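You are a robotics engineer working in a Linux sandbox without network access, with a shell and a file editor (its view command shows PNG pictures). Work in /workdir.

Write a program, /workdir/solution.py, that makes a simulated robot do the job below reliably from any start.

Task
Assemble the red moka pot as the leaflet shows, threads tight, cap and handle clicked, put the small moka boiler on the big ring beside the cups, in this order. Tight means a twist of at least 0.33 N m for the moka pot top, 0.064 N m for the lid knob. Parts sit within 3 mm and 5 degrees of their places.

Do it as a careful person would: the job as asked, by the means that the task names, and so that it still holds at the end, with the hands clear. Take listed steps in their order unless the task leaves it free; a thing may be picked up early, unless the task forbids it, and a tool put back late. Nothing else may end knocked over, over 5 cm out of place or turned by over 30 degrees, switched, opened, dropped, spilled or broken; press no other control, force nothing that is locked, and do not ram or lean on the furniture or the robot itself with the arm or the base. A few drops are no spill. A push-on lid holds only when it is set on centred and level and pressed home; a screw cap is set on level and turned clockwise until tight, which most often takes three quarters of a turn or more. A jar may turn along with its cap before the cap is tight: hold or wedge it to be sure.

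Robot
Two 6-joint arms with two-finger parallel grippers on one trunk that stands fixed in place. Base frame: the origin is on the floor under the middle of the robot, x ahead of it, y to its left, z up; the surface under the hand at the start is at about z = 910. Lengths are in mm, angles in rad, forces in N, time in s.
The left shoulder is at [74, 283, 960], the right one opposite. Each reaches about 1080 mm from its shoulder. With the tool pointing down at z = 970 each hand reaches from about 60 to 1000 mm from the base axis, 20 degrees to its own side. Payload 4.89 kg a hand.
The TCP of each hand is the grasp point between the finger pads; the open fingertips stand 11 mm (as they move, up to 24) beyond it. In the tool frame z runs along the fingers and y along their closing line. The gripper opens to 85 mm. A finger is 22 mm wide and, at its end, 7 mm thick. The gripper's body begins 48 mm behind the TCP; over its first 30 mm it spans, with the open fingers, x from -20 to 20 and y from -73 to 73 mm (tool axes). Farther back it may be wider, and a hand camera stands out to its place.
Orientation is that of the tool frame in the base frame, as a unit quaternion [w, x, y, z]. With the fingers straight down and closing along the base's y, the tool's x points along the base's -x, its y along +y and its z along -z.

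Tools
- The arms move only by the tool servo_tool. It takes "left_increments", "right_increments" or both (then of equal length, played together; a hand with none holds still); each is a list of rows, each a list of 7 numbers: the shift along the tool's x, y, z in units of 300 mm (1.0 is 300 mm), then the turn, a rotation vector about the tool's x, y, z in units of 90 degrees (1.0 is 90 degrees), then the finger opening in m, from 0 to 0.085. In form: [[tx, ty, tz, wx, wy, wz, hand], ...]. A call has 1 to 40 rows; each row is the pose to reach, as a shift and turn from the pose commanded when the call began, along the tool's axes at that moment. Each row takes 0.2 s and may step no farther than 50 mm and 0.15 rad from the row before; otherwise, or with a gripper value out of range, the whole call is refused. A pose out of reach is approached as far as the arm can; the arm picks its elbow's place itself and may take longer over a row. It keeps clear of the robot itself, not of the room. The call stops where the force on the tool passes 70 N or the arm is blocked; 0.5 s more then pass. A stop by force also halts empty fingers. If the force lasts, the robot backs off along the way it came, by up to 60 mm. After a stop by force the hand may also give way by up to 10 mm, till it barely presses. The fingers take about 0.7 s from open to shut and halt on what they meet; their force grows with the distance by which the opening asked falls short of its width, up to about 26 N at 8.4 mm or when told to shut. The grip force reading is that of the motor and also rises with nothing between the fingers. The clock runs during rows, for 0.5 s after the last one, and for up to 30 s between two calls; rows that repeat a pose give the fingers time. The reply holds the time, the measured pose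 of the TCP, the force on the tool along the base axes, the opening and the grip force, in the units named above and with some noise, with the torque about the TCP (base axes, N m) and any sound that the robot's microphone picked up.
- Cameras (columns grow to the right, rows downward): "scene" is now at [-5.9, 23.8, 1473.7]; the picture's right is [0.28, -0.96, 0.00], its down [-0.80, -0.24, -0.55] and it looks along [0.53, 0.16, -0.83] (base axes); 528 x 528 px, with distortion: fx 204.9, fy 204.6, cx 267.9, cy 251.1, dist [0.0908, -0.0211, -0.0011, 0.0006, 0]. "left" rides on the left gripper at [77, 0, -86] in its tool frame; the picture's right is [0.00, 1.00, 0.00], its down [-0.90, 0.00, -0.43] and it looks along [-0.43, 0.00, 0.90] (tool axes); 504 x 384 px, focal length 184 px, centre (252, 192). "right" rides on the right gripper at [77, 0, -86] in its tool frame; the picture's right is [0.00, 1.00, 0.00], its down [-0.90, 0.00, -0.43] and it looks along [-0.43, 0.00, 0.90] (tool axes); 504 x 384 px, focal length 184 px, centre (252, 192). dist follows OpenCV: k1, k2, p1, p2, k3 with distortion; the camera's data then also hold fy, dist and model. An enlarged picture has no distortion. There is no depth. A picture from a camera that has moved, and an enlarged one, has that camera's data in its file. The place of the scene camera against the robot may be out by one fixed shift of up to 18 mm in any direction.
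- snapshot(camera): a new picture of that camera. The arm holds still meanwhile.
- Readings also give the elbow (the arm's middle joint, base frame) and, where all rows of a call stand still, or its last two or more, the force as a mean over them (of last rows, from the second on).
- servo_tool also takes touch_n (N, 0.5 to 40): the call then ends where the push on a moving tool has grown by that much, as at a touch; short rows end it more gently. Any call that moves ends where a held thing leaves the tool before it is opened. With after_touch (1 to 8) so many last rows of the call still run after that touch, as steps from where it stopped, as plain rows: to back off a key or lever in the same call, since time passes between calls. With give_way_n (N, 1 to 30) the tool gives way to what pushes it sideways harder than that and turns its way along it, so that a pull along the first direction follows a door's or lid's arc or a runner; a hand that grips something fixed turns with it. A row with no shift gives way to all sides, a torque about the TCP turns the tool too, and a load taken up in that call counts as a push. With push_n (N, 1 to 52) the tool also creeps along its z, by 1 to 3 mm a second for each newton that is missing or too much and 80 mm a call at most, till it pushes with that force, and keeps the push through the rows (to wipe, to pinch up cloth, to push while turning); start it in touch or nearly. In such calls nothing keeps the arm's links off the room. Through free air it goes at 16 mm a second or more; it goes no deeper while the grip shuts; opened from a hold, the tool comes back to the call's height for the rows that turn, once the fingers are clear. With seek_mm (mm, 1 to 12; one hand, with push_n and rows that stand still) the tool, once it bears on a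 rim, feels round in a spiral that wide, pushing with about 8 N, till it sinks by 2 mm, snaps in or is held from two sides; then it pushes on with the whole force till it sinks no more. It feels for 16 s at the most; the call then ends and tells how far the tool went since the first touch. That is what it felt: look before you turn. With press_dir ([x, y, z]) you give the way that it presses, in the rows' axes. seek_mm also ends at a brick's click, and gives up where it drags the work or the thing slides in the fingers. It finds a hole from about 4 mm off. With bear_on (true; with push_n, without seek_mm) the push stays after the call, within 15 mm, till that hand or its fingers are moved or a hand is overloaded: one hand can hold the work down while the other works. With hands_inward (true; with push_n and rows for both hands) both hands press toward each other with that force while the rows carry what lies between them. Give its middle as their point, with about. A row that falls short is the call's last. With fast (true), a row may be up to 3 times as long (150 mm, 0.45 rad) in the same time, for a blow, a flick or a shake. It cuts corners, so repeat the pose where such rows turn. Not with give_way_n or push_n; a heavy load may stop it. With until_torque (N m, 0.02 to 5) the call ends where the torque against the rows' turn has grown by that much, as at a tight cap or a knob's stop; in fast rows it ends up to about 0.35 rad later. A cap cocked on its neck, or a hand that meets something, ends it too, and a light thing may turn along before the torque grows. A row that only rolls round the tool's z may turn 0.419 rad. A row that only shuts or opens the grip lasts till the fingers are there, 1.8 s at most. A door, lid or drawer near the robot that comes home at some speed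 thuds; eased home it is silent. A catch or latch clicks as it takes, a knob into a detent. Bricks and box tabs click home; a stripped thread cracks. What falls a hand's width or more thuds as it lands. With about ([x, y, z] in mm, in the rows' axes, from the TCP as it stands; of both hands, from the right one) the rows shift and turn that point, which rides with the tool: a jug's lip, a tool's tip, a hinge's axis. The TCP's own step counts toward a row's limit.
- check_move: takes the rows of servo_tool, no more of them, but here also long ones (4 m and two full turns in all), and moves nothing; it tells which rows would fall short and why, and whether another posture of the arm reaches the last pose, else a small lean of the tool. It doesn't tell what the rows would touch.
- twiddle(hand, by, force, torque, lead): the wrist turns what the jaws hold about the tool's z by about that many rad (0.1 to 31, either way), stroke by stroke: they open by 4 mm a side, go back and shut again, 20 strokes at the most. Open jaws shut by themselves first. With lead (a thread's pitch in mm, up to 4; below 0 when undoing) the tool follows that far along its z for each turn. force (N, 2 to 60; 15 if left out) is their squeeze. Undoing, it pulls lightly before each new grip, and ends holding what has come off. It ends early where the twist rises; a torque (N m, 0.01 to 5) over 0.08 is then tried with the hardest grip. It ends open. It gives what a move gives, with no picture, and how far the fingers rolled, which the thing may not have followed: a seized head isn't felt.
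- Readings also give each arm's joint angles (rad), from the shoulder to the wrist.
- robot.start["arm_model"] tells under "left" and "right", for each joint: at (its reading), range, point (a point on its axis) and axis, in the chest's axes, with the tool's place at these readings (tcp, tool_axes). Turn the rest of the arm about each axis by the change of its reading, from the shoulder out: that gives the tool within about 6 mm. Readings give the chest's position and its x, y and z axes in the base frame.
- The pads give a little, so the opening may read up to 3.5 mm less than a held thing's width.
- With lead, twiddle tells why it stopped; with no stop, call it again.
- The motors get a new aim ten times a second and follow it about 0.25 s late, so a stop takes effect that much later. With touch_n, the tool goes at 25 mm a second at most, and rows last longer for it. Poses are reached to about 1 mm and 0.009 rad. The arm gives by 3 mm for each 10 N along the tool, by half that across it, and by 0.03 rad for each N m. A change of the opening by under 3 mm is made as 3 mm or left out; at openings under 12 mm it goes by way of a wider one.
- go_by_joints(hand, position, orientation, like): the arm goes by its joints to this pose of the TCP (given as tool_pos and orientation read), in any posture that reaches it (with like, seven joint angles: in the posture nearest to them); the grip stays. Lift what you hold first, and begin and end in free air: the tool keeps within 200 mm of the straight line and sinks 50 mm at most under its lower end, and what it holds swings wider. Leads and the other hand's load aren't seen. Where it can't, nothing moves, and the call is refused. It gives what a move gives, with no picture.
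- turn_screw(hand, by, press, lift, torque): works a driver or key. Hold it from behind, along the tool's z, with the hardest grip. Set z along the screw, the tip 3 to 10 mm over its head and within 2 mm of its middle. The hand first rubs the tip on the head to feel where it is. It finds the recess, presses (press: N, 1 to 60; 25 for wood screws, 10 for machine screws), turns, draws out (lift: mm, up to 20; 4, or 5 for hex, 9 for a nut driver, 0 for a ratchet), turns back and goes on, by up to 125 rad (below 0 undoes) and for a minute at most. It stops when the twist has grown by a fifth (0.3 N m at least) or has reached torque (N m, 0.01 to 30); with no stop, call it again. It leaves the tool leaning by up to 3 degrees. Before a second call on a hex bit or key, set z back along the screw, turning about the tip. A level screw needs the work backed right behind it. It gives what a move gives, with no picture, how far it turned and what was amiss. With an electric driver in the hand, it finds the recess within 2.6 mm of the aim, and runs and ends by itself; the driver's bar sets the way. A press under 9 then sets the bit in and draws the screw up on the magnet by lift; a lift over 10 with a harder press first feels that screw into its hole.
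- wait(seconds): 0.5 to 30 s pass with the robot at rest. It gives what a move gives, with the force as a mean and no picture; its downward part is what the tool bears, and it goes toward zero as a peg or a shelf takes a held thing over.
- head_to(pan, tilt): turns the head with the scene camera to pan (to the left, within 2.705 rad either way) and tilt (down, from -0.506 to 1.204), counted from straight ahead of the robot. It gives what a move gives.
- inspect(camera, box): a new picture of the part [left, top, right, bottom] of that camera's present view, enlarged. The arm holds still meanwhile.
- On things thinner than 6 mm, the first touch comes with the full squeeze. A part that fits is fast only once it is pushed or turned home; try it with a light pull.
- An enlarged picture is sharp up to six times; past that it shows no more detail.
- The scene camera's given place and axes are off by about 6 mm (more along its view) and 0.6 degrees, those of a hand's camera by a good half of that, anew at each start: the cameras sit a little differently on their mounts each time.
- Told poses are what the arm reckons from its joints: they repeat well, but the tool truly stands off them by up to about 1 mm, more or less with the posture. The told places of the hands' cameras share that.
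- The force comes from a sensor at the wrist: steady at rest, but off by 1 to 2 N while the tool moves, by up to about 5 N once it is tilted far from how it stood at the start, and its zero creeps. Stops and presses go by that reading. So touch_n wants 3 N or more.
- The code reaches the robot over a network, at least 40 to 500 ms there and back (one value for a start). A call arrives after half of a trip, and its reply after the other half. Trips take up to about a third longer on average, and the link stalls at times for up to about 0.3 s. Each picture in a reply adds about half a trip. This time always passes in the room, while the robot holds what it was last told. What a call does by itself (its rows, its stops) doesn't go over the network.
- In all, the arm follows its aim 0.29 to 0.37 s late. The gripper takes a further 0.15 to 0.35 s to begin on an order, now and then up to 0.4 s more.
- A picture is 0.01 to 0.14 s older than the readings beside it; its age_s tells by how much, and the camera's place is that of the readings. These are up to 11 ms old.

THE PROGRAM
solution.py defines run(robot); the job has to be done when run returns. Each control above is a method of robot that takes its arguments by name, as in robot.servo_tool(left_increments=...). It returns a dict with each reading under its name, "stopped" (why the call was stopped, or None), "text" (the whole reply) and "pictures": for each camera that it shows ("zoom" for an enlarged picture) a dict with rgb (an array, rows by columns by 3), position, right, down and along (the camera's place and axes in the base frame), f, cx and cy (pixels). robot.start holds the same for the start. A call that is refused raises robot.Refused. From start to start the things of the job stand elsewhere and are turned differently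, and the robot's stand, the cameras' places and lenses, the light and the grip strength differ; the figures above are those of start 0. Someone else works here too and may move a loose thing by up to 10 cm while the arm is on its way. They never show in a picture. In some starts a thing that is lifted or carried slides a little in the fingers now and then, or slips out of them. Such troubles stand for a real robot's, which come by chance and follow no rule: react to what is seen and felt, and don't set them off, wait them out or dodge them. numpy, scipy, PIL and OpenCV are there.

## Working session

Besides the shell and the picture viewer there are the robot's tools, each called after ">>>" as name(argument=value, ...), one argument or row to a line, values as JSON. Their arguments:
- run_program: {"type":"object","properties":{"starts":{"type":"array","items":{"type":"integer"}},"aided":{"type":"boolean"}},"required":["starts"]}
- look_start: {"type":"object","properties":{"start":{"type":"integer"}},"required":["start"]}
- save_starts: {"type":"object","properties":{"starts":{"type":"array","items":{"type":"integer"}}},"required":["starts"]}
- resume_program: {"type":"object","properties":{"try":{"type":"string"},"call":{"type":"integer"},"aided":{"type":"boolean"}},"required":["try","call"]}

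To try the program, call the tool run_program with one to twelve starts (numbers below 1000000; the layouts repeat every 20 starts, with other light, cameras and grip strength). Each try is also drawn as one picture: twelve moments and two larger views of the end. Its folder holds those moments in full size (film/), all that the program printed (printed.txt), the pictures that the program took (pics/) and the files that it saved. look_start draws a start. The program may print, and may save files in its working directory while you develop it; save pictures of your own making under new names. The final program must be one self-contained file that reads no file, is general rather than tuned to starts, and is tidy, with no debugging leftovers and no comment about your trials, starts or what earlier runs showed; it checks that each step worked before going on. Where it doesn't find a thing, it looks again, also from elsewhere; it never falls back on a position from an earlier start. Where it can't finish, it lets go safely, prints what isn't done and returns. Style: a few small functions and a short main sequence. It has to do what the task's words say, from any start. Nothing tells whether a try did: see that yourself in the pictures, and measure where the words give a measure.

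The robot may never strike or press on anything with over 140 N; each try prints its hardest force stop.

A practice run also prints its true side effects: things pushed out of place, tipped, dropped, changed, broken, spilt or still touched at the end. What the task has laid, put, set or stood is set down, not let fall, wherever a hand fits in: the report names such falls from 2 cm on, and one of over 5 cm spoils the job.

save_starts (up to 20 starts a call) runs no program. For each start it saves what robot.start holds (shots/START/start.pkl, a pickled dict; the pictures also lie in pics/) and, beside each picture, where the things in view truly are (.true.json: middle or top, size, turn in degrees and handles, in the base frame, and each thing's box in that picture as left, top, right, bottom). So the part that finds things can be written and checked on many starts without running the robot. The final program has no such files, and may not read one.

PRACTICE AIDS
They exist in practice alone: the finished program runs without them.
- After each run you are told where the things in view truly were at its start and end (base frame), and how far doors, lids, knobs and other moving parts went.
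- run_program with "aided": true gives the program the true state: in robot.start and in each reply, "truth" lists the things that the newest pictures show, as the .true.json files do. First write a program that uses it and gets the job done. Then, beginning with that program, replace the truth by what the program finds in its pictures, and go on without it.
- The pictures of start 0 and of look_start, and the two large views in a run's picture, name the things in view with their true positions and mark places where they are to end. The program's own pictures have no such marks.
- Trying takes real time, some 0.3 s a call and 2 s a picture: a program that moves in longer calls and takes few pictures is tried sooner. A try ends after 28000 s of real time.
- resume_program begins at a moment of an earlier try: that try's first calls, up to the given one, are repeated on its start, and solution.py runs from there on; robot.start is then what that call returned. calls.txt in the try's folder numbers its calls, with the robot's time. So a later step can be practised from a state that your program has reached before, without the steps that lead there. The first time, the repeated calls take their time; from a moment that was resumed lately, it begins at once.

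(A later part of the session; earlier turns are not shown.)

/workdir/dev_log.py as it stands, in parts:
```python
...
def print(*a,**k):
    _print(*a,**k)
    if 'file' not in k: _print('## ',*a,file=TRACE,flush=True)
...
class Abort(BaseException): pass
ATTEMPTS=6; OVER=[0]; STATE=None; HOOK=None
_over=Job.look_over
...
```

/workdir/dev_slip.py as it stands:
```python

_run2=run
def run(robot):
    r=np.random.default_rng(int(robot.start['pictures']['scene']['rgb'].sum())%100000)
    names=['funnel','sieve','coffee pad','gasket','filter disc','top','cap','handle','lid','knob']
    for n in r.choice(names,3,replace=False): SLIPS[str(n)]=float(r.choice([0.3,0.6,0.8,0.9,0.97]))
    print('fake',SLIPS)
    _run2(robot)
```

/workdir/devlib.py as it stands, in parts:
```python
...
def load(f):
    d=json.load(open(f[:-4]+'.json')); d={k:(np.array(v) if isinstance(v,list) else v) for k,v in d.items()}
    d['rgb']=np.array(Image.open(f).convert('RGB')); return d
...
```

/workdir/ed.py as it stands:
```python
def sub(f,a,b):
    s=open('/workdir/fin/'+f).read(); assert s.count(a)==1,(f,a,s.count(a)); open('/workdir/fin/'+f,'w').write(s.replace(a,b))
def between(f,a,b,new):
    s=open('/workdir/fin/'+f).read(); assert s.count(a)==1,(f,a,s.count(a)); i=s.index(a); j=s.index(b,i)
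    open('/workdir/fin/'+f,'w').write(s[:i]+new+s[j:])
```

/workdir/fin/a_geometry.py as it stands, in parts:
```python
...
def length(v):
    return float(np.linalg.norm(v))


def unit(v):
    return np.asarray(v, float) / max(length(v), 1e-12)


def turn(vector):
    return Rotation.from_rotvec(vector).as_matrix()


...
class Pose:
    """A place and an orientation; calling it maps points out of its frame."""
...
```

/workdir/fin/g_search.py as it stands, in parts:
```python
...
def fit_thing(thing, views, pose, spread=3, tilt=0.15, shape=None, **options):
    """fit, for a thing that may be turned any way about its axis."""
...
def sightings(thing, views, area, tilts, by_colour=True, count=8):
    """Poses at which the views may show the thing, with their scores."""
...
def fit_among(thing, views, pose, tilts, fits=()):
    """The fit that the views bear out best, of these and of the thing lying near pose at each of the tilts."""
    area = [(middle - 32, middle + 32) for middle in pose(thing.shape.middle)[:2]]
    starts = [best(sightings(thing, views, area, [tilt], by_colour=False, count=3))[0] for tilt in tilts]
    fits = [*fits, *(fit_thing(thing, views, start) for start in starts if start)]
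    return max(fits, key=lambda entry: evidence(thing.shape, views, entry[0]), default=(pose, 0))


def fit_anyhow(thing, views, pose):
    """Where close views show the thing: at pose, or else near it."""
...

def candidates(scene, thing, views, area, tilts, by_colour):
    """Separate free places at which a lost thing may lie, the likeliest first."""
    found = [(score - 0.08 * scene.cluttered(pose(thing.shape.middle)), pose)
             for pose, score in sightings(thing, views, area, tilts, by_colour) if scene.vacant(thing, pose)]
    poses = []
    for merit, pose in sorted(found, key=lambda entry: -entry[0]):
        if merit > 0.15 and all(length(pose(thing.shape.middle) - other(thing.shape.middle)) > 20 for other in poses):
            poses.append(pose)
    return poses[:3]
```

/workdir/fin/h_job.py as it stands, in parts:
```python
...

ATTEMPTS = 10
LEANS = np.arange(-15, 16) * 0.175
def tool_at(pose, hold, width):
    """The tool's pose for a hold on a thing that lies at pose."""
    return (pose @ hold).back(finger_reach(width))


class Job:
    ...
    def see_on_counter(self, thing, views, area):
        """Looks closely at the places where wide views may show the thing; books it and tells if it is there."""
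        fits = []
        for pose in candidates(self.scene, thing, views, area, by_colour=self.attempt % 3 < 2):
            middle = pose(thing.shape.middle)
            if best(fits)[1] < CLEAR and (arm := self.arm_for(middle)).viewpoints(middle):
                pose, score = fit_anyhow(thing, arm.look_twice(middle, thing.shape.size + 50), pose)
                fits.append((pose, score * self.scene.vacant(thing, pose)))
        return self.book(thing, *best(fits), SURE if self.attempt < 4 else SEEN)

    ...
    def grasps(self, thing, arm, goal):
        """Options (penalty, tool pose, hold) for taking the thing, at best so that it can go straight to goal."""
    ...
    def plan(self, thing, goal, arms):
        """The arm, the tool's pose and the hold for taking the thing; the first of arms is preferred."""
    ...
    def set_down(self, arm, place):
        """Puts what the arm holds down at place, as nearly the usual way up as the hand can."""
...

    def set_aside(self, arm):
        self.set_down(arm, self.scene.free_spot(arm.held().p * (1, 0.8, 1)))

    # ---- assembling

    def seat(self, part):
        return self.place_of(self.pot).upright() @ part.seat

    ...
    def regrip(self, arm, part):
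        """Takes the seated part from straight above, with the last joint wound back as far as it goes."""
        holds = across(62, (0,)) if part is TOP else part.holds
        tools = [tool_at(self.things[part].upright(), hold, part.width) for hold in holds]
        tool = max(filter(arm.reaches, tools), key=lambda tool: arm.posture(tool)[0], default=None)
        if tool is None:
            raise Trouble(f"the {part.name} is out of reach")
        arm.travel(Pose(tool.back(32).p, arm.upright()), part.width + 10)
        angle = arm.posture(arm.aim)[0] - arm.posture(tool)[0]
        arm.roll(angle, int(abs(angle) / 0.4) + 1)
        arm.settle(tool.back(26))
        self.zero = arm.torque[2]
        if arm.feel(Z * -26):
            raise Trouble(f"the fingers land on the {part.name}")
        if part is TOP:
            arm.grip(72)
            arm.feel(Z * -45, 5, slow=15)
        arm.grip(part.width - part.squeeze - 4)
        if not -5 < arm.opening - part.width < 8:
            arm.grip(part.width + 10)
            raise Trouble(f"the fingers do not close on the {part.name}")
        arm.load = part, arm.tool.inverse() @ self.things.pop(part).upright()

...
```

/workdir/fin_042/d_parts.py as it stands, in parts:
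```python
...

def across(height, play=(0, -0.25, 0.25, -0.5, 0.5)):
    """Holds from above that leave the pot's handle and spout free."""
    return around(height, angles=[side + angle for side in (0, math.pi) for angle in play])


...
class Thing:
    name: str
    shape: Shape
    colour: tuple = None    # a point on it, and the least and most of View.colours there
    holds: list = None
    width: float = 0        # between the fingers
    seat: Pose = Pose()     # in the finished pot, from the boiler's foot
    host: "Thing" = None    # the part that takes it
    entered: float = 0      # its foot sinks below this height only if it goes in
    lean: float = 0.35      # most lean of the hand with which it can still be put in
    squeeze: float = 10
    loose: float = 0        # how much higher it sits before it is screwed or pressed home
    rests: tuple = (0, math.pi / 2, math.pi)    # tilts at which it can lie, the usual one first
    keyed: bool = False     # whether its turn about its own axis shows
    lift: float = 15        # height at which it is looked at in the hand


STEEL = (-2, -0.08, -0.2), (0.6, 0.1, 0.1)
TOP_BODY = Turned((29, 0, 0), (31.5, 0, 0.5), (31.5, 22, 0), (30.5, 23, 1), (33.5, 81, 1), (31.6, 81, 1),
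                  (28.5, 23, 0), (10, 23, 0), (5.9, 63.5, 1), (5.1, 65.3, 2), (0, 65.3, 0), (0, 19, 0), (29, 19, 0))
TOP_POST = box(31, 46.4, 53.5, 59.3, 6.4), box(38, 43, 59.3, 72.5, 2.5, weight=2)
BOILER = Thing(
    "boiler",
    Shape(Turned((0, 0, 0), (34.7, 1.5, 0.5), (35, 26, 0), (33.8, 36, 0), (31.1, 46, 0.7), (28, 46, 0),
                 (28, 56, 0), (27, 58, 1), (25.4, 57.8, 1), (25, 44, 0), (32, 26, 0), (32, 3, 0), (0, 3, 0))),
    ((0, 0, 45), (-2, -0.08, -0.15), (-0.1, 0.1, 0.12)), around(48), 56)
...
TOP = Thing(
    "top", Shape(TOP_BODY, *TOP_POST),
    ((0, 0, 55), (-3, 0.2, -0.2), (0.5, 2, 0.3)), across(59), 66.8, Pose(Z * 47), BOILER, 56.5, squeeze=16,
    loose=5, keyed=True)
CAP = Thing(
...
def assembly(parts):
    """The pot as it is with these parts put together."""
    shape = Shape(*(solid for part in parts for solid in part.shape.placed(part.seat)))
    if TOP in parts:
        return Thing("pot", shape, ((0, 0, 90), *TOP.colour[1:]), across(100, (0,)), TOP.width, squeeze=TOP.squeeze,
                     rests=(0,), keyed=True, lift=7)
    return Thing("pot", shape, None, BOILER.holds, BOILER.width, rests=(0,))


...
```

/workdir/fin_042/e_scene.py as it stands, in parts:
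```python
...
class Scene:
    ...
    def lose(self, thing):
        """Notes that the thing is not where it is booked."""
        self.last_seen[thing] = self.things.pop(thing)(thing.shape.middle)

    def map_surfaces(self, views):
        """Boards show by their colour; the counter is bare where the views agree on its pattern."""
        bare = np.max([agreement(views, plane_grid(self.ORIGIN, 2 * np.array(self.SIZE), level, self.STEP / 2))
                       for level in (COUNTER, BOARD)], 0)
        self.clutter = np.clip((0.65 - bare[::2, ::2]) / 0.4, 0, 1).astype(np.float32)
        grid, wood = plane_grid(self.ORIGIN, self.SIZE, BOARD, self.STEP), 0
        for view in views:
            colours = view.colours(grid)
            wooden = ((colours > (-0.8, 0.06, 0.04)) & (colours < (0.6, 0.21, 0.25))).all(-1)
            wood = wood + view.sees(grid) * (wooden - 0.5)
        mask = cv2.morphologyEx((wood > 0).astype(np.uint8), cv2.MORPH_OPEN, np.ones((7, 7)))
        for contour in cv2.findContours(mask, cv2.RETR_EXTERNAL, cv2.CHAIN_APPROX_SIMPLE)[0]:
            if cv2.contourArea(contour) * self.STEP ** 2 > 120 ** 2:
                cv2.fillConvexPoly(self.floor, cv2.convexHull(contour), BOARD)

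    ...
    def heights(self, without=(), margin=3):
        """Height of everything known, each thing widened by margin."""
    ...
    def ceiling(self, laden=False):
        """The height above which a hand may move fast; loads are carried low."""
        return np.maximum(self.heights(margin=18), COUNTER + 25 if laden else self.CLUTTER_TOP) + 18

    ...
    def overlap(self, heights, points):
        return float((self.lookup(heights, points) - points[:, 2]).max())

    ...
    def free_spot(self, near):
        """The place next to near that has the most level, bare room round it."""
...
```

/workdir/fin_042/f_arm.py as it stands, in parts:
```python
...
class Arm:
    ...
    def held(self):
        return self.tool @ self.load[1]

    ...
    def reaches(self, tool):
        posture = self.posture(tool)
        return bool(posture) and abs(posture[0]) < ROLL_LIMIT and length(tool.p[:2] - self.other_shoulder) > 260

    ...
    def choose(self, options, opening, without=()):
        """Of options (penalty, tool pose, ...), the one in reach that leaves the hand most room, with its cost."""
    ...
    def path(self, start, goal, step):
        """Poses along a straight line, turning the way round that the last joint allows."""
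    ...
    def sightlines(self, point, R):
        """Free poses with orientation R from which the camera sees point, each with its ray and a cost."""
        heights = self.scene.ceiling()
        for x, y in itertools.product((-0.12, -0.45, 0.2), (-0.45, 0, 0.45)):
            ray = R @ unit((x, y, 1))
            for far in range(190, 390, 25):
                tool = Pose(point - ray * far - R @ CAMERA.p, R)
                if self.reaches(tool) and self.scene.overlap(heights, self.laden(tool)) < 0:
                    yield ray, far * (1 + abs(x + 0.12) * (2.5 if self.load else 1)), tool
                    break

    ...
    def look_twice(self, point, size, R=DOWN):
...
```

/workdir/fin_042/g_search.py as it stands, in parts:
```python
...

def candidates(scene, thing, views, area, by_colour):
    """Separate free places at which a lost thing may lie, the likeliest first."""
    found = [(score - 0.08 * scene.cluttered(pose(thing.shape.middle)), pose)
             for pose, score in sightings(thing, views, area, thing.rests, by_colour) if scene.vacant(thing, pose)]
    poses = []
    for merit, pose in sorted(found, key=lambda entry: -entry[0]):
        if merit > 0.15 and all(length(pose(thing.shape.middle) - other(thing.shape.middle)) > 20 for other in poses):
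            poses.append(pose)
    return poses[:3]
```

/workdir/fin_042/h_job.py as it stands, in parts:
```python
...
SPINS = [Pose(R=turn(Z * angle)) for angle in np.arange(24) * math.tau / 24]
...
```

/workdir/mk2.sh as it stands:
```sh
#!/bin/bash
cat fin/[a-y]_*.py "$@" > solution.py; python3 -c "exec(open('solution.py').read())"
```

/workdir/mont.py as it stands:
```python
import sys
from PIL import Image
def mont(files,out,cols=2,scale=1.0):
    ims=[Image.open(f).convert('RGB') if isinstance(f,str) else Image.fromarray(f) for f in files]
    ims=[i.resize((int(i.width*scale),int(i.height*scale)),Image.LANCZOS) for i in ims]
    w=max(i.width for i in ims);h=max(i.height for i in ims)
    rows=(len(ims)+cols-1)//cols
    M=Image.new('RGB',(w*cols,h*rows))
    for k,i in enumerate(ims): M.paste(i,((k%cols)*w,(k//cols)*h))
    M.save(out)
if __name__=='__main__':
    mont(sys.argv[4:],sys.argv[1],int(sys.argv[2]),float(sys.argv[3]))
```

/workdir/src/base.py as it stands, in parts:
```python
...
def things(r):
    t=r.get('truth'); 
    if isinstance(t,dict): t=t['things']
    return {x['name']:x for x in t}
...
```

```bash
cd /workdir && cat > /tmp/e.py <<'EOF'
import sys; sys.path.insert(0,'/workdir')
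from ed import *
sub('d_parts.py','''    lift: float = 15        # height at which it is looked at in the hand
''','''    lift: float = 15        # height at which it is looked at in the hand

    def any_tilts(self):
        """Tilts at which it may have come to lie after a fall, also leaning on something."""
        return np.arange(min(self.rests), min(max(self.rests) + 0.5, 3.2), math.pi / 8)
''')
sub('d_parts.py','def across(height, play=(0, -0.25, 0.25, -0.5, 0.5)):','def across(height, play=(0,)):')
sub('d_parts.py','''across(59), 66.8, Pose(Z * 47), BOILER, 56.5, squeeze=16,
    loose=5, keyed=True)''','''across(59, np.arange(-4, 5) * 0.22), 66.8, Pose(Z * 47), BOILER,
    56.5, squeeze=16, loose=5, keyed=True)''')
sub('d_parts.py','across(100, (0,))','across(100)')
sub('h_job.py','across(62, (0,))','across(62)')
sub('g_search.py','def candidates(scene, thing, views, area, tilts, by_colour):','def candidates(scene, thing, views, area, by_colour):')
sub('g_search.py','sightings(thing, views, area, tilts, by_colour) if scene','sightings(thing, views, area, thing.rests, by_colour) if scene')
sub('h_job.py','''                pose, score = fit_anyhow(thing, arm.look_twice(middle, thing.shape.size + 50), pose)
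''','''                close = arm.look_twice(middle, thing.shape.size + 50)
                tilts = thing.any_tilts() if thing in self.scene.last_seen else thing.rests[:1]
                pose, score = fit_among(thing, close, pose, tilts, [fit_thing(thing, close, pose)])
''')
sub('h_job.py','''    def set_aside(self, arm):
        self.set_down(arm, self.scene.free_spot(arm.held().p * (1, 0.8, 1)))
''','''    def set_aside(self, arm):
        """Puts what the arm holds down on a free spot, where it may tip into another pose."""
        thing = arm.load[0]
        self.set_down(arm, self.scene.free_spot(arm.held().p * (1, 0.8, 1)))
        self.scene.lose(thing)
''')
sub('h_job.py','ATTEMPTS = 10','ATTEMPTS = 14')
sub('f_arm.py','''        heights = self.scene.ceiling()
        for x, y in itertools.product((-0.12, -0.45, 0.2), (-0.45, 0, 0.45)):
            ray = R @ unit((x, y, 1))
''','''        heights, others = self.scene.ceiling(), self.scene.heights(self.scene.things_at(point), 0)
        for x, y in itertools.product((-0.12, -0.45, 0.2), (-0.45, 0, 0.45)):
            ray = R @ unit((x, y, 1))
            hidden = np.clip(self.scene.overlap(others, point - np.outer(range(25, 150, 5), ray)) / 5 + 1, 0, 3)
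''')
sub('f_arm.py','yield ray, far * (1 + abs(x + 0.12) * (2.5 if self.load else 1)), tool','yield ray, far * (1 + hidden + abs(x + 0.12) * (2.5 if self.load else 1)), tool')
sub('e_scene.py','''    def map_surfaces(self, views):''','''    def things_at(self, point):
        return [thing for thing, pose in self.things.items() if length((pose(thing.shape.middle) - point)[:2]) < 35]

    def map_surfaces(self, views):''')
EOF
python3 /tmp/e.py && ./mk2.sh dev_log.py dev_slip.py && ./tr.sh 042_start49 "slip top" "XXX" | grep -v "^[0-9]" | head -40
```

```text
##  slip top [ 609.  157. 1008.] fake
##  Trouble: the thing has slipped out of the fingers
  # > install top real 775 cpu 152
  # > look_for top real 775 cpu 152
  # > see_on_pot top real 775 cpu 152
  # fit_on_pot top 0.07 at [609.7 164.7 964.1] d [-0.7 10.   4.5] rot [11.  -0.3 -0. ] tilt 11.0 yaw -0 true [622.0, 72.0] foot 901.5 tilt 89 yaw -157.0
  # fit_on_pot top 0.07 at [608.9 168.6 965.2] d [-0.8  3.9  1.1] rot [3.  0.2 0.3] tilt 14.0 yaw 121 true [622.0, 72.0] foot 901.5 tilt 89 yaw -157.0
  # fit_on_pot top 0.06 at [610.9 166.1 970.3] d [ 0.5 11.4  5.3] rot [13.9 -2.9  0.1] tilt 14.2 yaw -0 true [622.0, 72.0] foot 901.5 tilt 89 yaw -157.0
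  # fit_on_pot top 0.08 at [607.3 170.  971.9] d [-3.6  3.9  1.6] rot [3.3 3.1 1.3] tilt 17.2 yaw 122 true [622.0, 72.0] foot 901.5 tilt 89 yaw -157.0
  # fit_on_pot top 0.07 at [603.5 171.  970.3] d [1.  2.7 2.1] rot [-2.4 -7.6 -2.3] tilt 18.0 yaw -1 true [622.0, 72.0] foot 901.5 tilt 89 yaw -157.0
  # fit_on_pot top 0.08 at [602.7 172.  970.5] d [-0.8  1.   0.2] rot [ 0.7  0.7 -0.6] tilt 18.8 yaw 122 true [622.0, 72.0] foot 901.5 tilt 89 yaw -157.0
  # fit_on_pot top 0.07 at [604.4 151.9 963. ] d [-13.9  10.9  -5.2] rot [ 7.5  5.5 -0.6] tilt 13.7 yaw 0 true [622.0, 72.0] foot 901.5 tilt 89 yaw -157.0
  # fit_on_pot top 0.08 at [605.8 153.7 963. ] d [1.4 1.8 0. ] rot [ 1.1 -0.5  1. ] tilt 13.0 yaw -74 true [622.0, 72.0] foot 901.5 tilt 89 yaw -157.0
  # fit_on_pot top 0.07 at [590.2 161.8 970.3] d [-4.4  7.1  2. ] rot [ 2.7 13.5 -1.1] tilt 36.5 yaw 0 true [622.0, 72.0] foot 901.5 tilt 89 yaw -157.0
  # fit_on_pot top 0.06 at [591.  159.  968.5] d [ 0.8 -2.8 -1.8] rot [-1.5 -2.4  1.5] tilt 34.1 yaw 161 true [622.0, 72.0] foot 901.5 tilt 89 yaw -157.0
  # fit_on_pot top 0.06 at [608.7 168.1 963.8] d [-17.5  13.5  -4.5] rot [16.1 10.2  6.5] tilt 21.2 yaw 1 true [622.0, 72.0] foot 901.5 tilt 89 yaw -157.0
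  # fit_on_pot top 0.08 at [607.7 168.  958.1] d [-1.  -0.1 -5.7] rot [ 5.3 -1.   0.9] tilt 26.2 yaw 100 true [622.0, 72.0] foot 901.5 tilt 89 yaw -157.0
  # fit_on_pot top 0.06 at [610.1 153.8 958.2] d [  7.6  12.8 -10.1] rot [ 8.1 -8.5  1.4] tilt 12.2 yaw 0 true [622.0, 72.0] foot 901.5 tilt 89 yaw -157.0
  # fit_on_pot top 0.08 at [608.  158.9 957.1] d [-2.1  5.  -1.1] rot [ 4.7 -5.7  0.9] tilt 7.8 yaw -114 true [622.0, 72.0] foot 901.5 tilt 89 yaw -157.0
  # fit_on_pot top 0.08 at [612.6 172.  961.9] d [-5.6  3.7 -6.4] rot [6.4 4.8 3.1] tilt 27.2 yaw 0 true [622.0, 72.0] foot 901.5 tilt 89 yaw -157.0
  # fit_on_pot top 0.08 at [605.6 169.5 959.7] d [-7.  -2.6 -2.1] rot [-2.4  5.   3.4] tilt 24.3 yaw 118 true [622.0, 72.0] foot 901.5 tilt 89 yaw -157.0
  # fit_anyhow pot 0.38 at [606.5 160.7 910.7] d [-3.8  6.   0.7] rot [4.1 2.7 0. ] tilt 2.2 yaw 0 true [605.0, 158.0] foot 910.0 tilt 0 yaw -89.0
  # fit_anyhow pot 0.40 at [608.7 157.4 910.6] d [-1.7  2.7  0.6] rot [0.6 0.5 0. ] tilt 2.0 yaw 0 true [605.0, 158.0] foot 910.0 tilt 0 yaw -89.0
  # fit_anyhow pot 0.40 at [608.7 157.4 910.6] d [-0.1 -0.4  0.1] rot [-0.4  0.1 -0. ] tilt 2.0 yaw 0 true [605.0, 158.0] foot 910.0 tilt 0 yaw -89.0
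  # > see_on_counter top   real 793 cpu 157
  # candidates top [(array([611., 110., 940.]), 87)] true [622.0, 72.0] foot 901.5 tilt 89 yaw -157.0 took 11
  # fit_anyhow top 0.41 at [610.2 110.8 942.1] d [-0.6  0.7  1.8] rot [0.9 0.4 0.5] tilt 88.4 yaw -157 true [622.0, 72.0] foot 901.5 tilt 89 yaw -157.0
  # fit_anyhow top 0.41 at [610.2 110.8 942.1] d [ 0.  -0.  -0.1] rot [-0.4  1.1 -0. ] tilt 88.4 yaw -157 true [622.0, 72.0] foot 901.5 tilt 89 yaw -157.0
  # fit_anyhow top 0.41 at [610.3 110.8 942.2] d [-0.6  0.7  1.8] rot [0.9 0.4 0.5] tilt 88.4 yaw -157 true [622.0, 72.0] foot 901.5 tilt 89 yaw -157.0
  # fit_anyhow top 0.40 at [610.3 110.8 942. ] d [-0.  -0.  -0.1] rot [-0.4  1.2  0. ] tilt 88.5 yaw -157 true [622.0, 72.0] foot 901.5 tilt 89 yaw -157.0
  # fit_anyhow top 0.41 at [610.2 110.8 942. ] d [-0.1  0.   0. ] rot [-0.1 -0.   0. ] tilt 88.5 yaw -157 true [622.0, 72.0] foot 901.5 tilt 89 yaw -157.0
  # fit_anyhow top 0.41 at [610.2 110.7 942. ] d [ 0. -0. -0.] rot [ 0.  -0.1  0. ] tilt 88.5 yaw -157 true [622.0, 72.0] foot 901.5 tilt 89 yaw -157.0
##  Trouble: the top is out of reach
  # > install top real 819 cpu 171
  # > look_for top real 819 cpu 171
  # > see_on_pot top real 819 cpu 171
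  # fit_on_pot top 0.08 at [609.4 166.  955.7] d [ 2.9  5.3 -4.5] rot [ 6.3 -1.7 -0. ] tilt 6.5 yaw -0 true [622.0, 72.0] foot 901.5 tilt 89 yaw -157.0
  # fit_on_pot top 0.09 at [609.2 166.3 955.2] d [-0.2  0.3 -0.6] rot [0.3 0.5 0.7] tilt 6.7 yaw -17 true [622.0, 72.0] foot 901.5 tilt 89 yaw -157.0
  # fit_on_pot top 0.06 at [606.1 164.2 963. ] d [-0.5  3.5 -2.7] rot [10.2 -8.9 -0.5] tilt 13.5 yaw -1 true [622.0, 72.0] foot 901.5 tilt 89 yaw -157.0
  # fit_on_pot top 0.08 at [609.3 158.4 959.2] d [ 3.2 -5.7 -3.8] rot [-1.9 -2.4 -2.8] tilt 14.1 yaw 57 true [622.0, 72.0] foot 901.5 tilt 89 yaw -157.0
```

```bash
cd /workdir && export OMP_NUM_THREADS=1 OPENBLAS_NUM_THREADS=1 && cat > t_plan.py <<'EOF'
from off import *
class R: 
    start={f'{s}_{k}':v for s in ('left','right') for k,v in dict(orientation=[0,0,1,0],tool_pos=[500,0,1200],ft_force=[0,0,0],ft_torque=[0,0,0],opening=85).items()}
L=[e for e in pickle.load(open('runs/042_start49/log.pkl','rb')) if e['name']=='top' and e['kind']=='fit_anyhow'][-1]
j=Job(R()); j.things[TOP]=Pose(L['p'],L['R']); j.things[BOILER]=Pose([607,158,910])
print(L['R'].round(2))
for arm in j.arms:
    G=list(j.grasps(TOP,arm,j.seat(TOP))); print(len(G))
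    c,t,h=arm.choose(G,79,[TOP]); print(c,t and t.p, t and t.R.round(2))
EOF
python3 t_plan.py
```

```text
[[-0.94  0.35  0.  ]
 [ 0.04  0.09  1.  ]
 [ 0.35  0.93 -0.1 ]]
20
48.91513927789216 [732.86  21.17 961.63] [[-0.21 -0.95  0.25]
 [-0.7  -0.03 -0.71]
 [ 0.68 -0.32 -0.66]]
20
50.662069168855666 [732.38  19.24 963.2 ] [[-0.16 -0.95  0.28]
 [-0.82 -0.03 -0.58]
 [ 0.55 -0.32 -0.77]]
```

```bash
cd /workdir && export OMP_NUM_THREADS=1 OPENBLAS_NUM_THREADS=1 && sed -i "s/e\['kind'\]=='fit_anyhow'\]\[-1\]/e['kind']=='fit_anyhow' and abs(e['p'][0]-610.2)<1 and abs(e['p'][1]-110.7)<1][-1]/" t_plan.py && python3 t_plan.py
```

```text
[[-0.92  0.04  0.39]
 [-0.39 -0.02 -0.92]
 [-0.03 -1.    0.03]]
0
inf None None
0
inf None None
```

```bash
cd /workdir && export OMP_NUM_THREADS=1 OPENBLAS_NUM_THREADS=1 && cat > /tmp/e.py <<'EOF'
import sys; sys.path.insert(0,'/workdir')
from ed import *
between('h_job.py','''            hold = hold @ Pose(R=turn(Y * lean))''','''    def plan(''','''            hold = hold @ Pose(R=turn(Y * lean)) @ Pose(Z * min(2.5, 5 * abs(lean)))
            tool = tool_at(self.things[thing], hold, thing.width)
            if tool.axis[2] < -0.6 and (slant := abs(tool.R[2, 1])) < 0.7:
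                direct = abs(lean) <= thing.lean and (goal is None or any(
                    arm.reaches(tool_at(goal @ spin, hold, thing.width) + Z * 40) for spin in SPINS[::2]))
                penalty = 10 * abs(lean) + 40 * (not direct) + 200 * max(0, slant - 0.4)
                yield penalty + self.attempt * self.random.random(), tool, hold

''')
EOF
python3 /tmp/e.py && python3 t_plan.py
```

```text
[[-0.92  0.04  0.39]
 [-0.39 -0.02 -0.92]
 [-0.03 -1.    0.03]]
30
96.84415822215745 [642.17  57.9  954.45] [[-0.29  0.73 -0.61]
 [ 0.95  0.29 -0.1 ]
 [ 0.11 -0.61 -0.78]]
30
110.03907671112043 [624.34  53.07 953.99] [[-0.39  0.68  0.62]
 [ 0.92  0.31  0.23]
 [-0.03  0.66 -0.75]]
```

```bash
cd /workdir && sed -i 's/float(r.choice(\[0.3,0.6,0.8,0.9,0.97\]))/round(float(r.uniform(0.05,0.9)),2)/' dev_slip.py && sed -i 's/^ATTEMPTS=6;/ATTEMPTS=8;/' dev_log.py && ./mk2.sh dev_log.py dev_slip.py && cp -r fin fin_043
```

```text
(no output)
```

>>> run_program(
  starts=[24,28,30,32,35,36],
  aided=true,
)

```text
start 24: the program ran to its end; ended at 420 s after 191 calls; force stops 0; side effects: none; picture: runs/043_start24/film.png
truly, at the start (base frame, mm): small moka boiler middle [472.0, 23.0, 939.0], turned -25.0 degrees; moka pot funnel middle [578.0, 391.0, 927.0], turned 104.0 degrees; sieve insert middle [360.0, 8.0, 918.0], turned 163.0 degrees; coffee pad middle [555.0, 271.0, 924.0], turned 51.0 degrees; rubber gasket middle [427.0, 286.0, 929.0], turned -85.0 degrees; filter disc middle [435.0, 187.0, 928.0], turned -85.0 degrees; moka pot lid middle [587.0, -249.0, 924.0], turned 155.0 degrees; moka pot top middle [485.0, -86.0, 955.0], turned -169.0 degrees; splash cap middle [323.0, -109.0, 920.0], turned -82.0 degrees; moka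 pot handle middle [383.0, -201.0, 926.0], turned -92.0 degrees; lid knob middle [376.0, -64.0, 920.0], turned -12.0 degrees; big ring beside the cups top [745.0, -295.0, 912.0], turned -90.0 degrees; short beech board middle [435.0, -217.0, 914.0], turned -92.0 degrees; long beech board middle [476.0, 240.0, 924.0], turned -85.0 degrees; espresso cup middle [645.0, -20.0, 938.0], turned 150.0 degrees; saucer middle [680.0, 160.0, 918.0], turned -90.0 degrees
truly, at the end (base frame, mm): small moka boiler middle [472.0, 23.0, 939.0], turned -25.0 degrees; moka pot funnel middle [578.0, 391.0, 927.0], turned 104.0 degrees; sieve insert middle [360.0, 8.0, 918.0], turned 163.0 degrees; coffee pad middle [555.0, 271.0, 924.0], turned 51.0 degrees; rubber gasket middle [427.0, 286.0, 929.0], turned -85.0 degrees; filter disc middle [435.0, 187.0, 928.0], turned -85.0 degrees; moka pot lid middle [587.0, -249.0, 924.0], turned 155.0 degrees; moka pot top middle [485.0, -86.0, 955.0], turned -169.0 degrees; splash cap middle [323.0, -109.0, 920.0], turned -82.0 degrees; moka pot handle middle [383.0, -201.0, 926.0], turned -92.0 degrees; lid knob middle [376.0, -64.0, 920.0], turned -12.0 degrees; big ring beside the cups top [745.0, -295.0, 912.0], turned -90.0 degrees; espresso cup middle [750.0, -30.0, 938.0], turned 110.0 degrees; espresso cup middle [645.0, -20.0, 938.0], turned 150.0 degrees; swing-top jar lid middle [972.0, -296.0, 1019.0], turned to 192.0 degrees (shut 0.0, open 192.0); short beech board middle [435.0, -217.0, 914.0], turned -92.0 degrees
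truly, parts that move: espresso maker lid turns from 0 (shut) to 108 (open) degrees: -0 at the start, -0 to -0 on the way, -0 at the end; swing-top jar lid turns from 0 (shut) to 192 (open) degrees: 192 at the start, 192 to 192 on the way, 192 at the end; rear left ring knob turns from 0 (shut) to 285 (open) degrees: 0 at the start, 0 to 0 on the way, 0 at the end; front left ring knob turns from 0 (shut) to 285 (open) degrees: 0 at the start, 0 to 0 on the way, 0 at the end; kitchen scale tare button slides from 0 (shut) to 2 (open) mm: -0 at the start, -0 to -0 on the way, -0 at the end; oven mode dial turns from 0 (shut) to 270 (open) degrees: 0 at the start, 0 to 0 on the way, 0 at the end; top cutlery unit drawer slides from 0 (shut) to 475 (open) mm: 0 at the start, 0 to 0 on the way, 0 at the end
fake {'handle': 0.85, 'coffee pad': 0.25, 'cap': 0.65}
Trouble: the funnel is not to be seen
Trouble: the funnel is not to be seen
abort too many surveys
real 828 cpu 409

start 28: the program ran to its end; ended at 1197 s after 717 calls; force stops 0; side effects: none; picture: runs/043_start28/film.png
truly, at the start (base frame, mm): small moka boiler middle [502.0, -25.0, 939.0], turned 13.0 degrees; moka pot funnel middle [528.0, 277.0, 944.0], turned -116.0 degrees; sieve insert middle [525.0, 442.0, 918.0], turned 176.0 degrees; coffee pad middle [611.0, 79.0, 916.0], turned 3.0 degrees; rubber gasket middle [445.0, 275.0, 929.0], turned -90.0 degrees; filter disc middle [445.0, 175.0, 928.0], turned -90.0 degrees; moka pot lid middle [627.0, -320.0, 924.0], turned -109.0 degrees; moka pot top middle [607.0, -166.0, 955.0], turned -122.0 degrees; splash cap middle [403.0, -5.0, 918.0], turned 17.0 degrees; moka pot handle middle [439.0, -212.0, 926.0],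 turned -89.0 degrees; lid knob middle [367.0, -265.0, 920.0], turned 78.0 degrees; big ring beside the cups top [795.0, -295.0, 912.0], turned -90.0 degrees; short beech board middle [492.0, -225.0, 914.0], turned -89.0 degrees; long beech board middle [490.0, 225.0, 924.0], turned -90.0 degrees
truly, at the end (base frame, mm): small moka boiler middle [798.0, -293.0, 941.0], turned 158.0 degrees; moka pot funnel middle [797.0, -294.0, 946.0], turned 28.0 degrees; sieve insert middle [798.0, -294.0, 960.0], turned -41.0 degrees; coffee pad middle [798.0, -294.0, 961.0], turned 160.0 degrees; rubber gasket middle [797.0, -294.0, 972.0], turned 102.0 degrees; filter disc middle [797.0, -294.0, 974.0], turned 112.0 degrees; moka pot lid middle [796.0, -295.0, 1045.0], turned -89.0 degrees; moka pot top middle [793.0, -295.0, 999.0], turned 180.0 degrees; splash cap middle [797.0, -295.0, 1022.0], turned 81.0 degrees; moka pot handle middle [744.0, -295.0, 1004.0], turned 180.0 degrees; lid knob middle [796.0, -295.0, 1058.0], turned 42.0 degrees; big ring beside the cups top [795.0, -295.0, 912.0], turned -90.0 degrees; moka pot leaflet middle [497.0, -618.0, 1043.0], turned -98.0 degrees
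truly, parts that move: swing-top jar lid turns from 0 (shut) to 192 (open) degrees: 192 at the start, 192 to 192 on the way, 192 at the end; rear left ring knob turns from 0 (shut) to 285 (open) degrees: 0 at the start, 0 to 0 on the way, 0 at the end; espresso maker lid turns from 0 (shut) to 108 (open) degrees: -0 at the start, -0 to -0 on the way, -0 at the end; kitchen scale tare button slides from 0 (shut) to 2 (open) mm: -0 at the start, -0 to -0 on the way, -0 at the end; top cutlery unit drawer slides from 0 (shut) to 475 (open) mm: 0 at the start, 0 to 0 on the way, 0 at the end; pantry cupboard drawer slides from 0 (shut) to 475 (open) mm: 0 at the start, 0 to 0 on the way, 0 at the end; oven mode dial turns from 0 (shut) to 270 (open) degrees: 0 at the start, 0 to 0 on the way, 0 at the end; oven temperature dial turns from 0 (shut) to 260 (open) degrees: 0 at the start, 0 to 0 on the way, 0 at the end
fake {'gasket': 0.53, 'lid': 0.35, 'cap': 0.06}
slip gasket [486.  60. 984.] fake
Trouble: the thing has slipped out of the fingers
slip cap [ 422.   -9. 1018.] fake
Trouble: the thing has slipped out of the fingers
slip lid [ 580. -257. 1122.] fake
Trouble: the thing has slipped out of the fingers
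The moka pot is assembled and stands on the ring.
real 1286 cpu 202

start 30: the program ran to its end; ended at 1067 s after 519 calls; force stops 0; side effects: none; picture: runs/043_start30/film.png
truly, at the start (base frame, mm): small moka boiler middle [617.0, 17.0, 939.0], turned -171.0 degrees; moka pot funnel middle [582.0, 466.0, 936.0], turned 28.0 degrees; sieve insert middle [425.0, 267.0, 918.0], turned -125.0 degrees; coffee pad middle [513.0, 76.0, 922.0], turned 108.0 degrees; rubber gasket middle [526.0, 265.0, 929.0], turned -91.0 degrees; filter disc middle [525.0, 165.0, 928.0], turned -91.0 degrees; moka pot lid middle [657.0, -256.0, 926.0], turned -164.0 degrees; moka pot top middle [644.0, -121.0, 957.0], turned 155.0 degrees; splash cap middle [493.0, -26.0, 918.0], turned -39.0 degrees; moka pot handle middle [487.0, -161.0, 926.0], turned -90.0 degrees; lid knob middle [574.0, -206.0, 928.0], turned 116.0 degrees; big ring beside the cups top [845.0, -245.0, 912.0], turned -90.0 degrees; short beech board middle [540.0, -175.0, 914.0], turned -90.0 degrees; long beech board middle [570.0, 214.0, 924.0], turned -91.0 degrees; moka pot leaflet middle [543.0, -541.0, 1043.0], turned -98.0 degrees; espresso cup middle [745.0, 30.0, 938.0], turned 150.0 degrees
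truly, at the end (base frame, mm): small moka boiler middle [621.0, 12.0, 939.0], turned 49.0 degrees; moka pot funnel middle [619.0, 14.0, 944.0], turned -112.0 degrees; sieve insert middle [619.0, 14.0, 958.0], turned 78.0 degrees; coffee pad middle [619.0, 15.0, 959.0], turned -17.0 degrees; rubber gasket middle [619.0, 14.0, 970.0], turned 128.0 degrees; filter disc middle [620.0, 14.0, 972.0], turned 114.0 degrees; moka pot lid middle [657.0, -256.0, 926.0], turned -164.0 degrees; moka pot top middle [615.0, 14.0, 997.0], turned -180.0 degrees; splash cap middle [637.0, 10.0, 989.0], turned -106.0 degrees; moka pot handle middle [487.0, -161.0, 926.0], turned -90.0 degrees; lid knob middle [574.0, -206.0, 928.0], turned 116.0 degrees; big ring beside the cups top [845.0, -245.0, 912.0], turned -90.0 degrees; espresso cup middle [745.0, 30.0, 938.0], turned 150.0 degrees; espresso cup middle [850.0, 20.0, 938.0], turned 110.0 degrees; short beech board middle [540.0, -175.0, 914.0], turned -90.0 degrees; teaspoon middle [830.0, 125.0, 917.0], turned 5.0 degrees
truly, parts that move: oven mode dial turns from 0 (shut) to 270 (open) degrees: 0 at the start, 0 to 0 on the way, 0 at the end; swing-top jar lid turns from 0 (shut) to 192 (open) degrees: 192 at the start, 192 to 192 on the way, 192 at the end; espresso maker lid turns from 0 (shut) to 108 (open) degrees: -0 at the start, -0 to -0 on the way, -0 at the end; kitchen scale tare button slides from 0 (shut) to 2 (open) mm: -0 at the start, -0 to -0 on the way, -0 at the end; pantry cupboard drawer slides from 0 (shut) to 475 (open) mm: 0 at the start, 0 to 0 on the way, 0 at the end; top cutlery unit drawer slides from 0 (shut) to 475 (open) mm: 0 at the start, 0 to 0 on the way, 0 at the end
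fake {'cap': 0.59, 'knob': 0.79, 'lid': 0.06}
slip cap [ 619.   14. 1075.] fake
Trouble: the thing has slipped out of the fingers
Trouble: the cap is not to be seen
Trouble: the cap is not to be seen
abort too many surveys
real 1051 cpu 199

start 32: the program ran to its end; ended at 1014 s after 622 calls; force stops 0; side effects: none; picture: runs/043_start32/film.png
truly, at the start (base frame, mm): small moka boiler middle [486.0, 51.0, 939.0], turned 29.0 degrees; moka pot funnel middle [504.0, 486.0, 936.0], turned -43.0 degrees; sieve insert middle [526.0, 330.0, 926.0], turned -123.0 degrees; coffee pad middle [595.0, 248.0, 922.0], turned 76.0 degrees; rubber gasket middle [458.0, 333.0, 929.0], turned -99.0 degrees; filter disc middle [441.0, 235.0, 928.0], turned -99.0 degrees; moka pot lid middle [546.0, -195.0, 930.0], turned -23.0 degrees; moka pot top middle [548.0, -76.0, 958.0], turned -85.0 degrees; splash cap middle [569.0, 86.0, 918.0], turned 16.0 degrees; moka pot handle middle [437.0, -161.0, 926.0], turned -90.0 degrees; lid knob middle [622.0, -260.0, 920.0], turned -60.0 degrees; big ring beside the cups top [795.0, -245.0, 912.0], turned -90.0 degrees; long beech board middle [494.0, 277.0, 924.0], turned -99.0 degrees; saucer middle [730.0, 210.0, 918.0], turned -90.0 degrees; short beech board middle [490.0, -175.0, 914.0], turned -90.0 degrees; saucer middle [750.0, 350.0, 918.0], turned -90.0 degrees
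truly, at the end (base frame, mm): small moka boiler middle [483.0, 53.0, 939.0], turned -97.0 degrees; moka pot funnel middle [486.0, 52.0, 944.0], turned -168.0 degrees; sieve insert middle [486.0, 52.0, 958.0], turned 83.0 degrees; coffee pad middle [486.0, 52.0, 959.0], turned -82.0 degrees; rubber gasket middle [485.0, 52.0, 970.0], turned 126.0 degrees; filter disc middle [485.0, 51.0, 972.0], turned 124.0 degrees; moka pot lid middle [546.0, -196.0, 930.0], turned -23.0 degrees; moka pot top middle [481.0, 53.0, 997.0], turned -180.0 degrees; splash cap middle [503.0, 59.0, 989.0], turned 110.0 degrees; moka pot handle middle [437.0, -161.0, 926.0], turned -90.0 degrees; lid knob middle [622.0, -260.0, 920.0], turned -60.0 degrees; big ring beside the cups top [795.0, -245.0, 912.0], turned -90.0 degrees; short beech board middle [490.0, -176.0, 914.0], turned -90.0 degrees; moka pot leaflet middle [506.0, -577.0, 1043.0], turned -100.0 degrees; espresso cup middle [695.0, 30.0, 938.0], turned 150.0 degrees; oven mode dial middle [375.0, -280.0, 802.0], turned to 0.0 degrees (shut 0.0, open 270.0)
truly, parts that move: oven mode dial turns from 0 (shut) to 270 (open) degrees: 0 at the start, 0 to 0 on the way, 0 at the end; swing-top jar lid turns from 0 (shut) to 192 (open) degrees: 192 at the start, 192 to 192 on the way, 192 at the end; espresso maker lid turns from 0 (shut) to 108 (open) degrees: -0 at the start, -0 to -0 on the way, -0 at the end; rear left ring knob turns from 0 (shut) to 285 (open) degrees: 0 at the start, 0 to 0 on the way, 0 at the end; kitchen scale tare button slides from 0 (shut) to 2 (open) mm: -0 at the start, -0 to -0 on the way, -0 at the end; top cutlery unit drawer slides from 0 (shut) to 475 (open) mm: 0 at the start, 0 to 0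 on the way, 0 at the end; pantry cupboard drawer slides from 0 (shut) to 475 (open) mm: 0 at the start, 0 to 0 on the way, 0 at the end; front left ring knob turns from 0 (shut) to 285 (open) degrees: 0 at the start, 0 to 0 on the way, 0 at the end
fake {'cap': 0.61, 'top': 0.62, 'funnel': 0.58}
slip funnel [491. 170. 968.] fake
Trouble: the thing has slipped out of the fingers
slip top [ 485.   53. 1001.] fake
Trouble: the thing has slipped out of the fingers
Trouble: the top has to be taken anew
slip cap [ 507.   58. 1060.] fake
Trouble: the thing has slipped out of the fingers
Trouble: the cap is not to be seen
Trouble: the cap is not where it was seen
Trouble: the cap is not to be seen
abort too many surveys
real 1156 cpu 274

start 35: the program ran to its end; ended at 1182 s after 747 calls; force stops 0; side effects: none; picture: runs/043_start35/film.png
truly, at the start (base frame, mm): small moka boiler middle [526.0, -82.0, 939.0], turned -79.0 degrees; moka pot funnel middle [559.0, 177.0, 936.0], turned -151.0 degrees; sieve insert middle [456.0, 295.0, 926.0], turned 84.0 degrees; coffee pad middle [325.0, 168.0, 921.0], turned -76.0 degrees; rubber gasket middle [390.0, 225.0, 929.0], turned -91.0 degrees; filter disc middle [388.0, 125.0, 928.0], turned -91.0 degrees; moka pot lid middle [400.0, -73.0, 922.0], turned 121.0 degrees; moka pot top middle [544.0, -296.0, 955.0], turned 92.0 degrees; splash cap middle [392.0, -201.0, 926.0], turned 50.0 degrees; moka pot handle middle [369.0, -260.0, 926.0], turned -87.0 degrees; lid knob middle [470.0, -263.0, 928.0], turned 98.0 degrees; big ring beside the cups top [745.0, -345.0, 912.0], turned -90.0 degrees; short beech board middle [422.0, -272.0, 914.0], turned -87.0 degrees; long beech board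 middle [434.0, 174.0, 924.0], turned -91.0 degrees; espresso cup middle [645.0, -70.0, 938.0], turned 150.0 degrees
truly, at the end (base frame, mm): small moka boiler middle [746.0, -343.0, 941.0], turned 155.0 degrees; moka pot funnel middle [746.0, -344.0, 946.0], turned -42.0 degrees; sieve insert middle [746.0, -344.0, 960.0], turned -6.0 degrees; coffee pad middle [746.0, -345.0, 961.0], turned 144.0 degrees; rubber gasket middle [745.0, -345.0, 972.0], turned 22.0 degrees; filter disc middle [745.0, -344.0, 974.0], turned -159.0 degrees; moka pot lid middle [745.0, -345.0, 1045.0], turned 34.0 degrees; moka pot top middle [741.0, -345.0, 999.0], turned 180.0 degrees; splash cap middle [746.0, -345.0, 1022.0], turned -11.0 degrees; moka pot handle middle [693.0, -345.0, 1004.0], turned -180.0 degrees; lid knob middle [745.0, -345.0, 1058.0], turned 116.0 degrees; big ring beside the cups top [745.0, -345.0, 912.0], turned -90.0 degrees; moka pot leaflet middle [455.0, -626.0, 1043.0], turned -100.0 degrees; espresso maker lid middle [910.0, -628.0, 1080.0], turned to -0.0 degrees (shut 0.0, open 108.0)
truly, parts that move: swing-top jar lid turns from 0 (shut) to 192 (open) degrees: 192 at the start, 192 to 192 on the way, 192 at the end; front left ring knob turns from 0 (shut) to 285 (open) degrees: 0 at the start, 0 to 0 on the way, 0 at the end; rear left ring knob turns from 0 (shut) to 285 (open) degrees: 0 at the start, 0 to 0 on the way, 0 at the end; espresso maker lid turns from 0 (shut) to 108 (open) degrees: -0 at the start, -0 to -0 on the way, -0 at the end; kitchen scale tare button slides from 0 (shut) to 2 (open) mm: -0 at the start, -0 to -0 on the way, -0 at the end; top cutlery unit drawer slides from 0 (shut) to 475 (open) mm: 0 at the start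, 0 to 0 on the way, 0 at the end; pantry cupboard drawer slides from 0 (shut) to 475 (open) mm: 0 at the start, 0 to 0 on the way, 0 at the end; oven mode dial turns from 0 (shut) to 270 (open) degrees: 0 at the start, 0 to 0 on the way, 0 at the end
fake {'sieve': 0.41, 'funnel': 0.16, 'gasket': 0.08}
slip funnel [548.  78. 961.] fake
Trouble: the thing has slipped out of the fingers
slip sieve [495.  90. 965.] fake
Trouble: the thing has slipped out of the fingers
slip gasket [417. 162. 959.] fake
Trouble: the thing has slipped out of the fingers
Trouble: the fingers land on something
Trouble: the fingers land on something
Trouble: the handle is not where it was seen
The moka pot is assembled and stands on the ring.
real 1299 cpu 219

start 36: the program ran to its end; ended at 1476 s after 775 calls; force stops 0; side effects: none; picture: runs/043_start36/film.png
truly, at the start (base frame, mm): small moka boiler middle [438.0, -10.0, 939.0], turned -90.0 degrees; moka pot funnel middle [469.0, 408.0, 936.0], turned 178.0 degrees; sieve insert middle [426.0, 68.0, 918.0], turned -102.0 degrees; coffee pad middle [327.0, 55.0, 916.0], turned 140.0 degrees; rubber gasket middle [349.0, 283.0, 929.0], turned -85.0 degrees; filter disc middle [358.0, 183.0, 928.0], turned -85.0 degrees; moka pot lid middle [434.0, -288.0, 930.0], turned -107.0 degrees; moka pot top middle [422.0, -107.0, 958.0], turned -112.0 degrees; splash cap middle [300.0, -36.0, 918.0], turned -34.0 degrees; moka pot handle middle [362.0, -217.0, 926.0], turned -85.0 degrees; lid knob middle [445.0, -212.0, 928.0], turned -156.0 degrees; big ring beside the cups top [695.0, -295.0, 912.0], turned -90.0 degrees; long beech board middle [399.0, 237.0, 924.0], turned -85.0 degrees; short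 beech board middle [416.0, -226.0, 914.0], turned -85.0 degrees; espresso cup middle [595.0, -20.0, 938.0], turned 150.0 degrees; saucer middle [630.0, 160.0, 918.0], turned -90.0 degrees
truly, at the end (base frame, mm): small moka boiler middle [693.0, -297.0, 941.0], turned -35.0 degrees; moka pot funnel middle [694.0, -295.0, 946.0], turned 67.0 degrees; sieve insert middle [694.0, -295.0, 960.0], turned -154.0 degrees; coffee pad middle [694.0, -296.0, 961.0], turned 133.0 degrees; rubber gasket middle [695.0, -294.0, 972.0], turned -27.0 degrees; filter disc middle [695.0, -295.0, 974.0], turned 13.0 degrees; moka pot lid middle [694.0, -295.0, 1045.0], turned 34.0 degrees; moka pot top middle [690.0, -295.0, 999.0], turned -180.0 degrees; splash cap middle [694.0, -295.0, 1022.0], turned -94.0 degrees; moka pot handle middle [642.0, -295.0, 1004.0], turned 180.0 degrees; lid knob middle [694.0, -295.0, 1058.0], turned -107.0 degrees; big ring beside the cups top [695.0, -295.0, 912.0], turned -90.0 degrees; moka pot leaflet middle [406.0, -610.0, 1043.0], turned -96.0 degrees; espresso maker lid middle [860.0, -578.0, 1080.0], turned to -0.0 degrees (shut 0.0, open 108.0); kitchen scale tare button middle [614.0, 435.0, 929.0], slid to -0.0 (shut 0.0, open 2.0); espresso maker top middle [860.0, -579.0, 1024.0], turned -94.0 degrees
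truly, parts that move: kitchen scale tare button slides from 0 (shut) to 2 (open) mm: -0 at the start, -0 to -0 on the way, -0 at the end; espresso maker lid turns from 0 (shut) to 108 (open) degrees: -0 at the start, -0 to -0 on the way, -0 at the end; front left ring knob turns from 0 (shut) to 285 (open) degrees: 0 at the start, 0 to 0 on the way, 0 at the end; swing-top jar lid turns from 0 (shut) to 192 (open) degrees: 192 at the start, 192 to 192 on the way, 192 at the end; rear left ring knob turns from 0 (shut) to 285 (open) degrees: 0 at the start, 0 to 0 on the way, 0 at the end; timer dial turns from 0 (shut) to 300 (open) degrees: 0 at the start, 0 to 0 on the way, 0 at the end; pantry cupboard drawer slides from 0 (shut) to 475 (open) mm: 0 at the start, 0 to 0 on the way, 0 at the end; oven mode dial turns from 0 (shut) to 270 (open) degrees: 0 at the start, 0 to 0 on the way, 0 at the end
fake {'funnel': 0.82, 'lid': 0.45, 'gasket': 0.58}
slip funnel [439. -10. 991.] fake
Trouble: the thing has slipped out of the fingers
slip gasket [420.  53. 988.] fake
Trouble: the thing has slipped out of the fingers
slip lid [ 480. -116. 1033.] fake
Trouble: the thing has slipped out of the fingers
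Trouble: the lid has to be taken anew
The moka pot is assembled and stands on the ring.
real 1424 cpu 234
```

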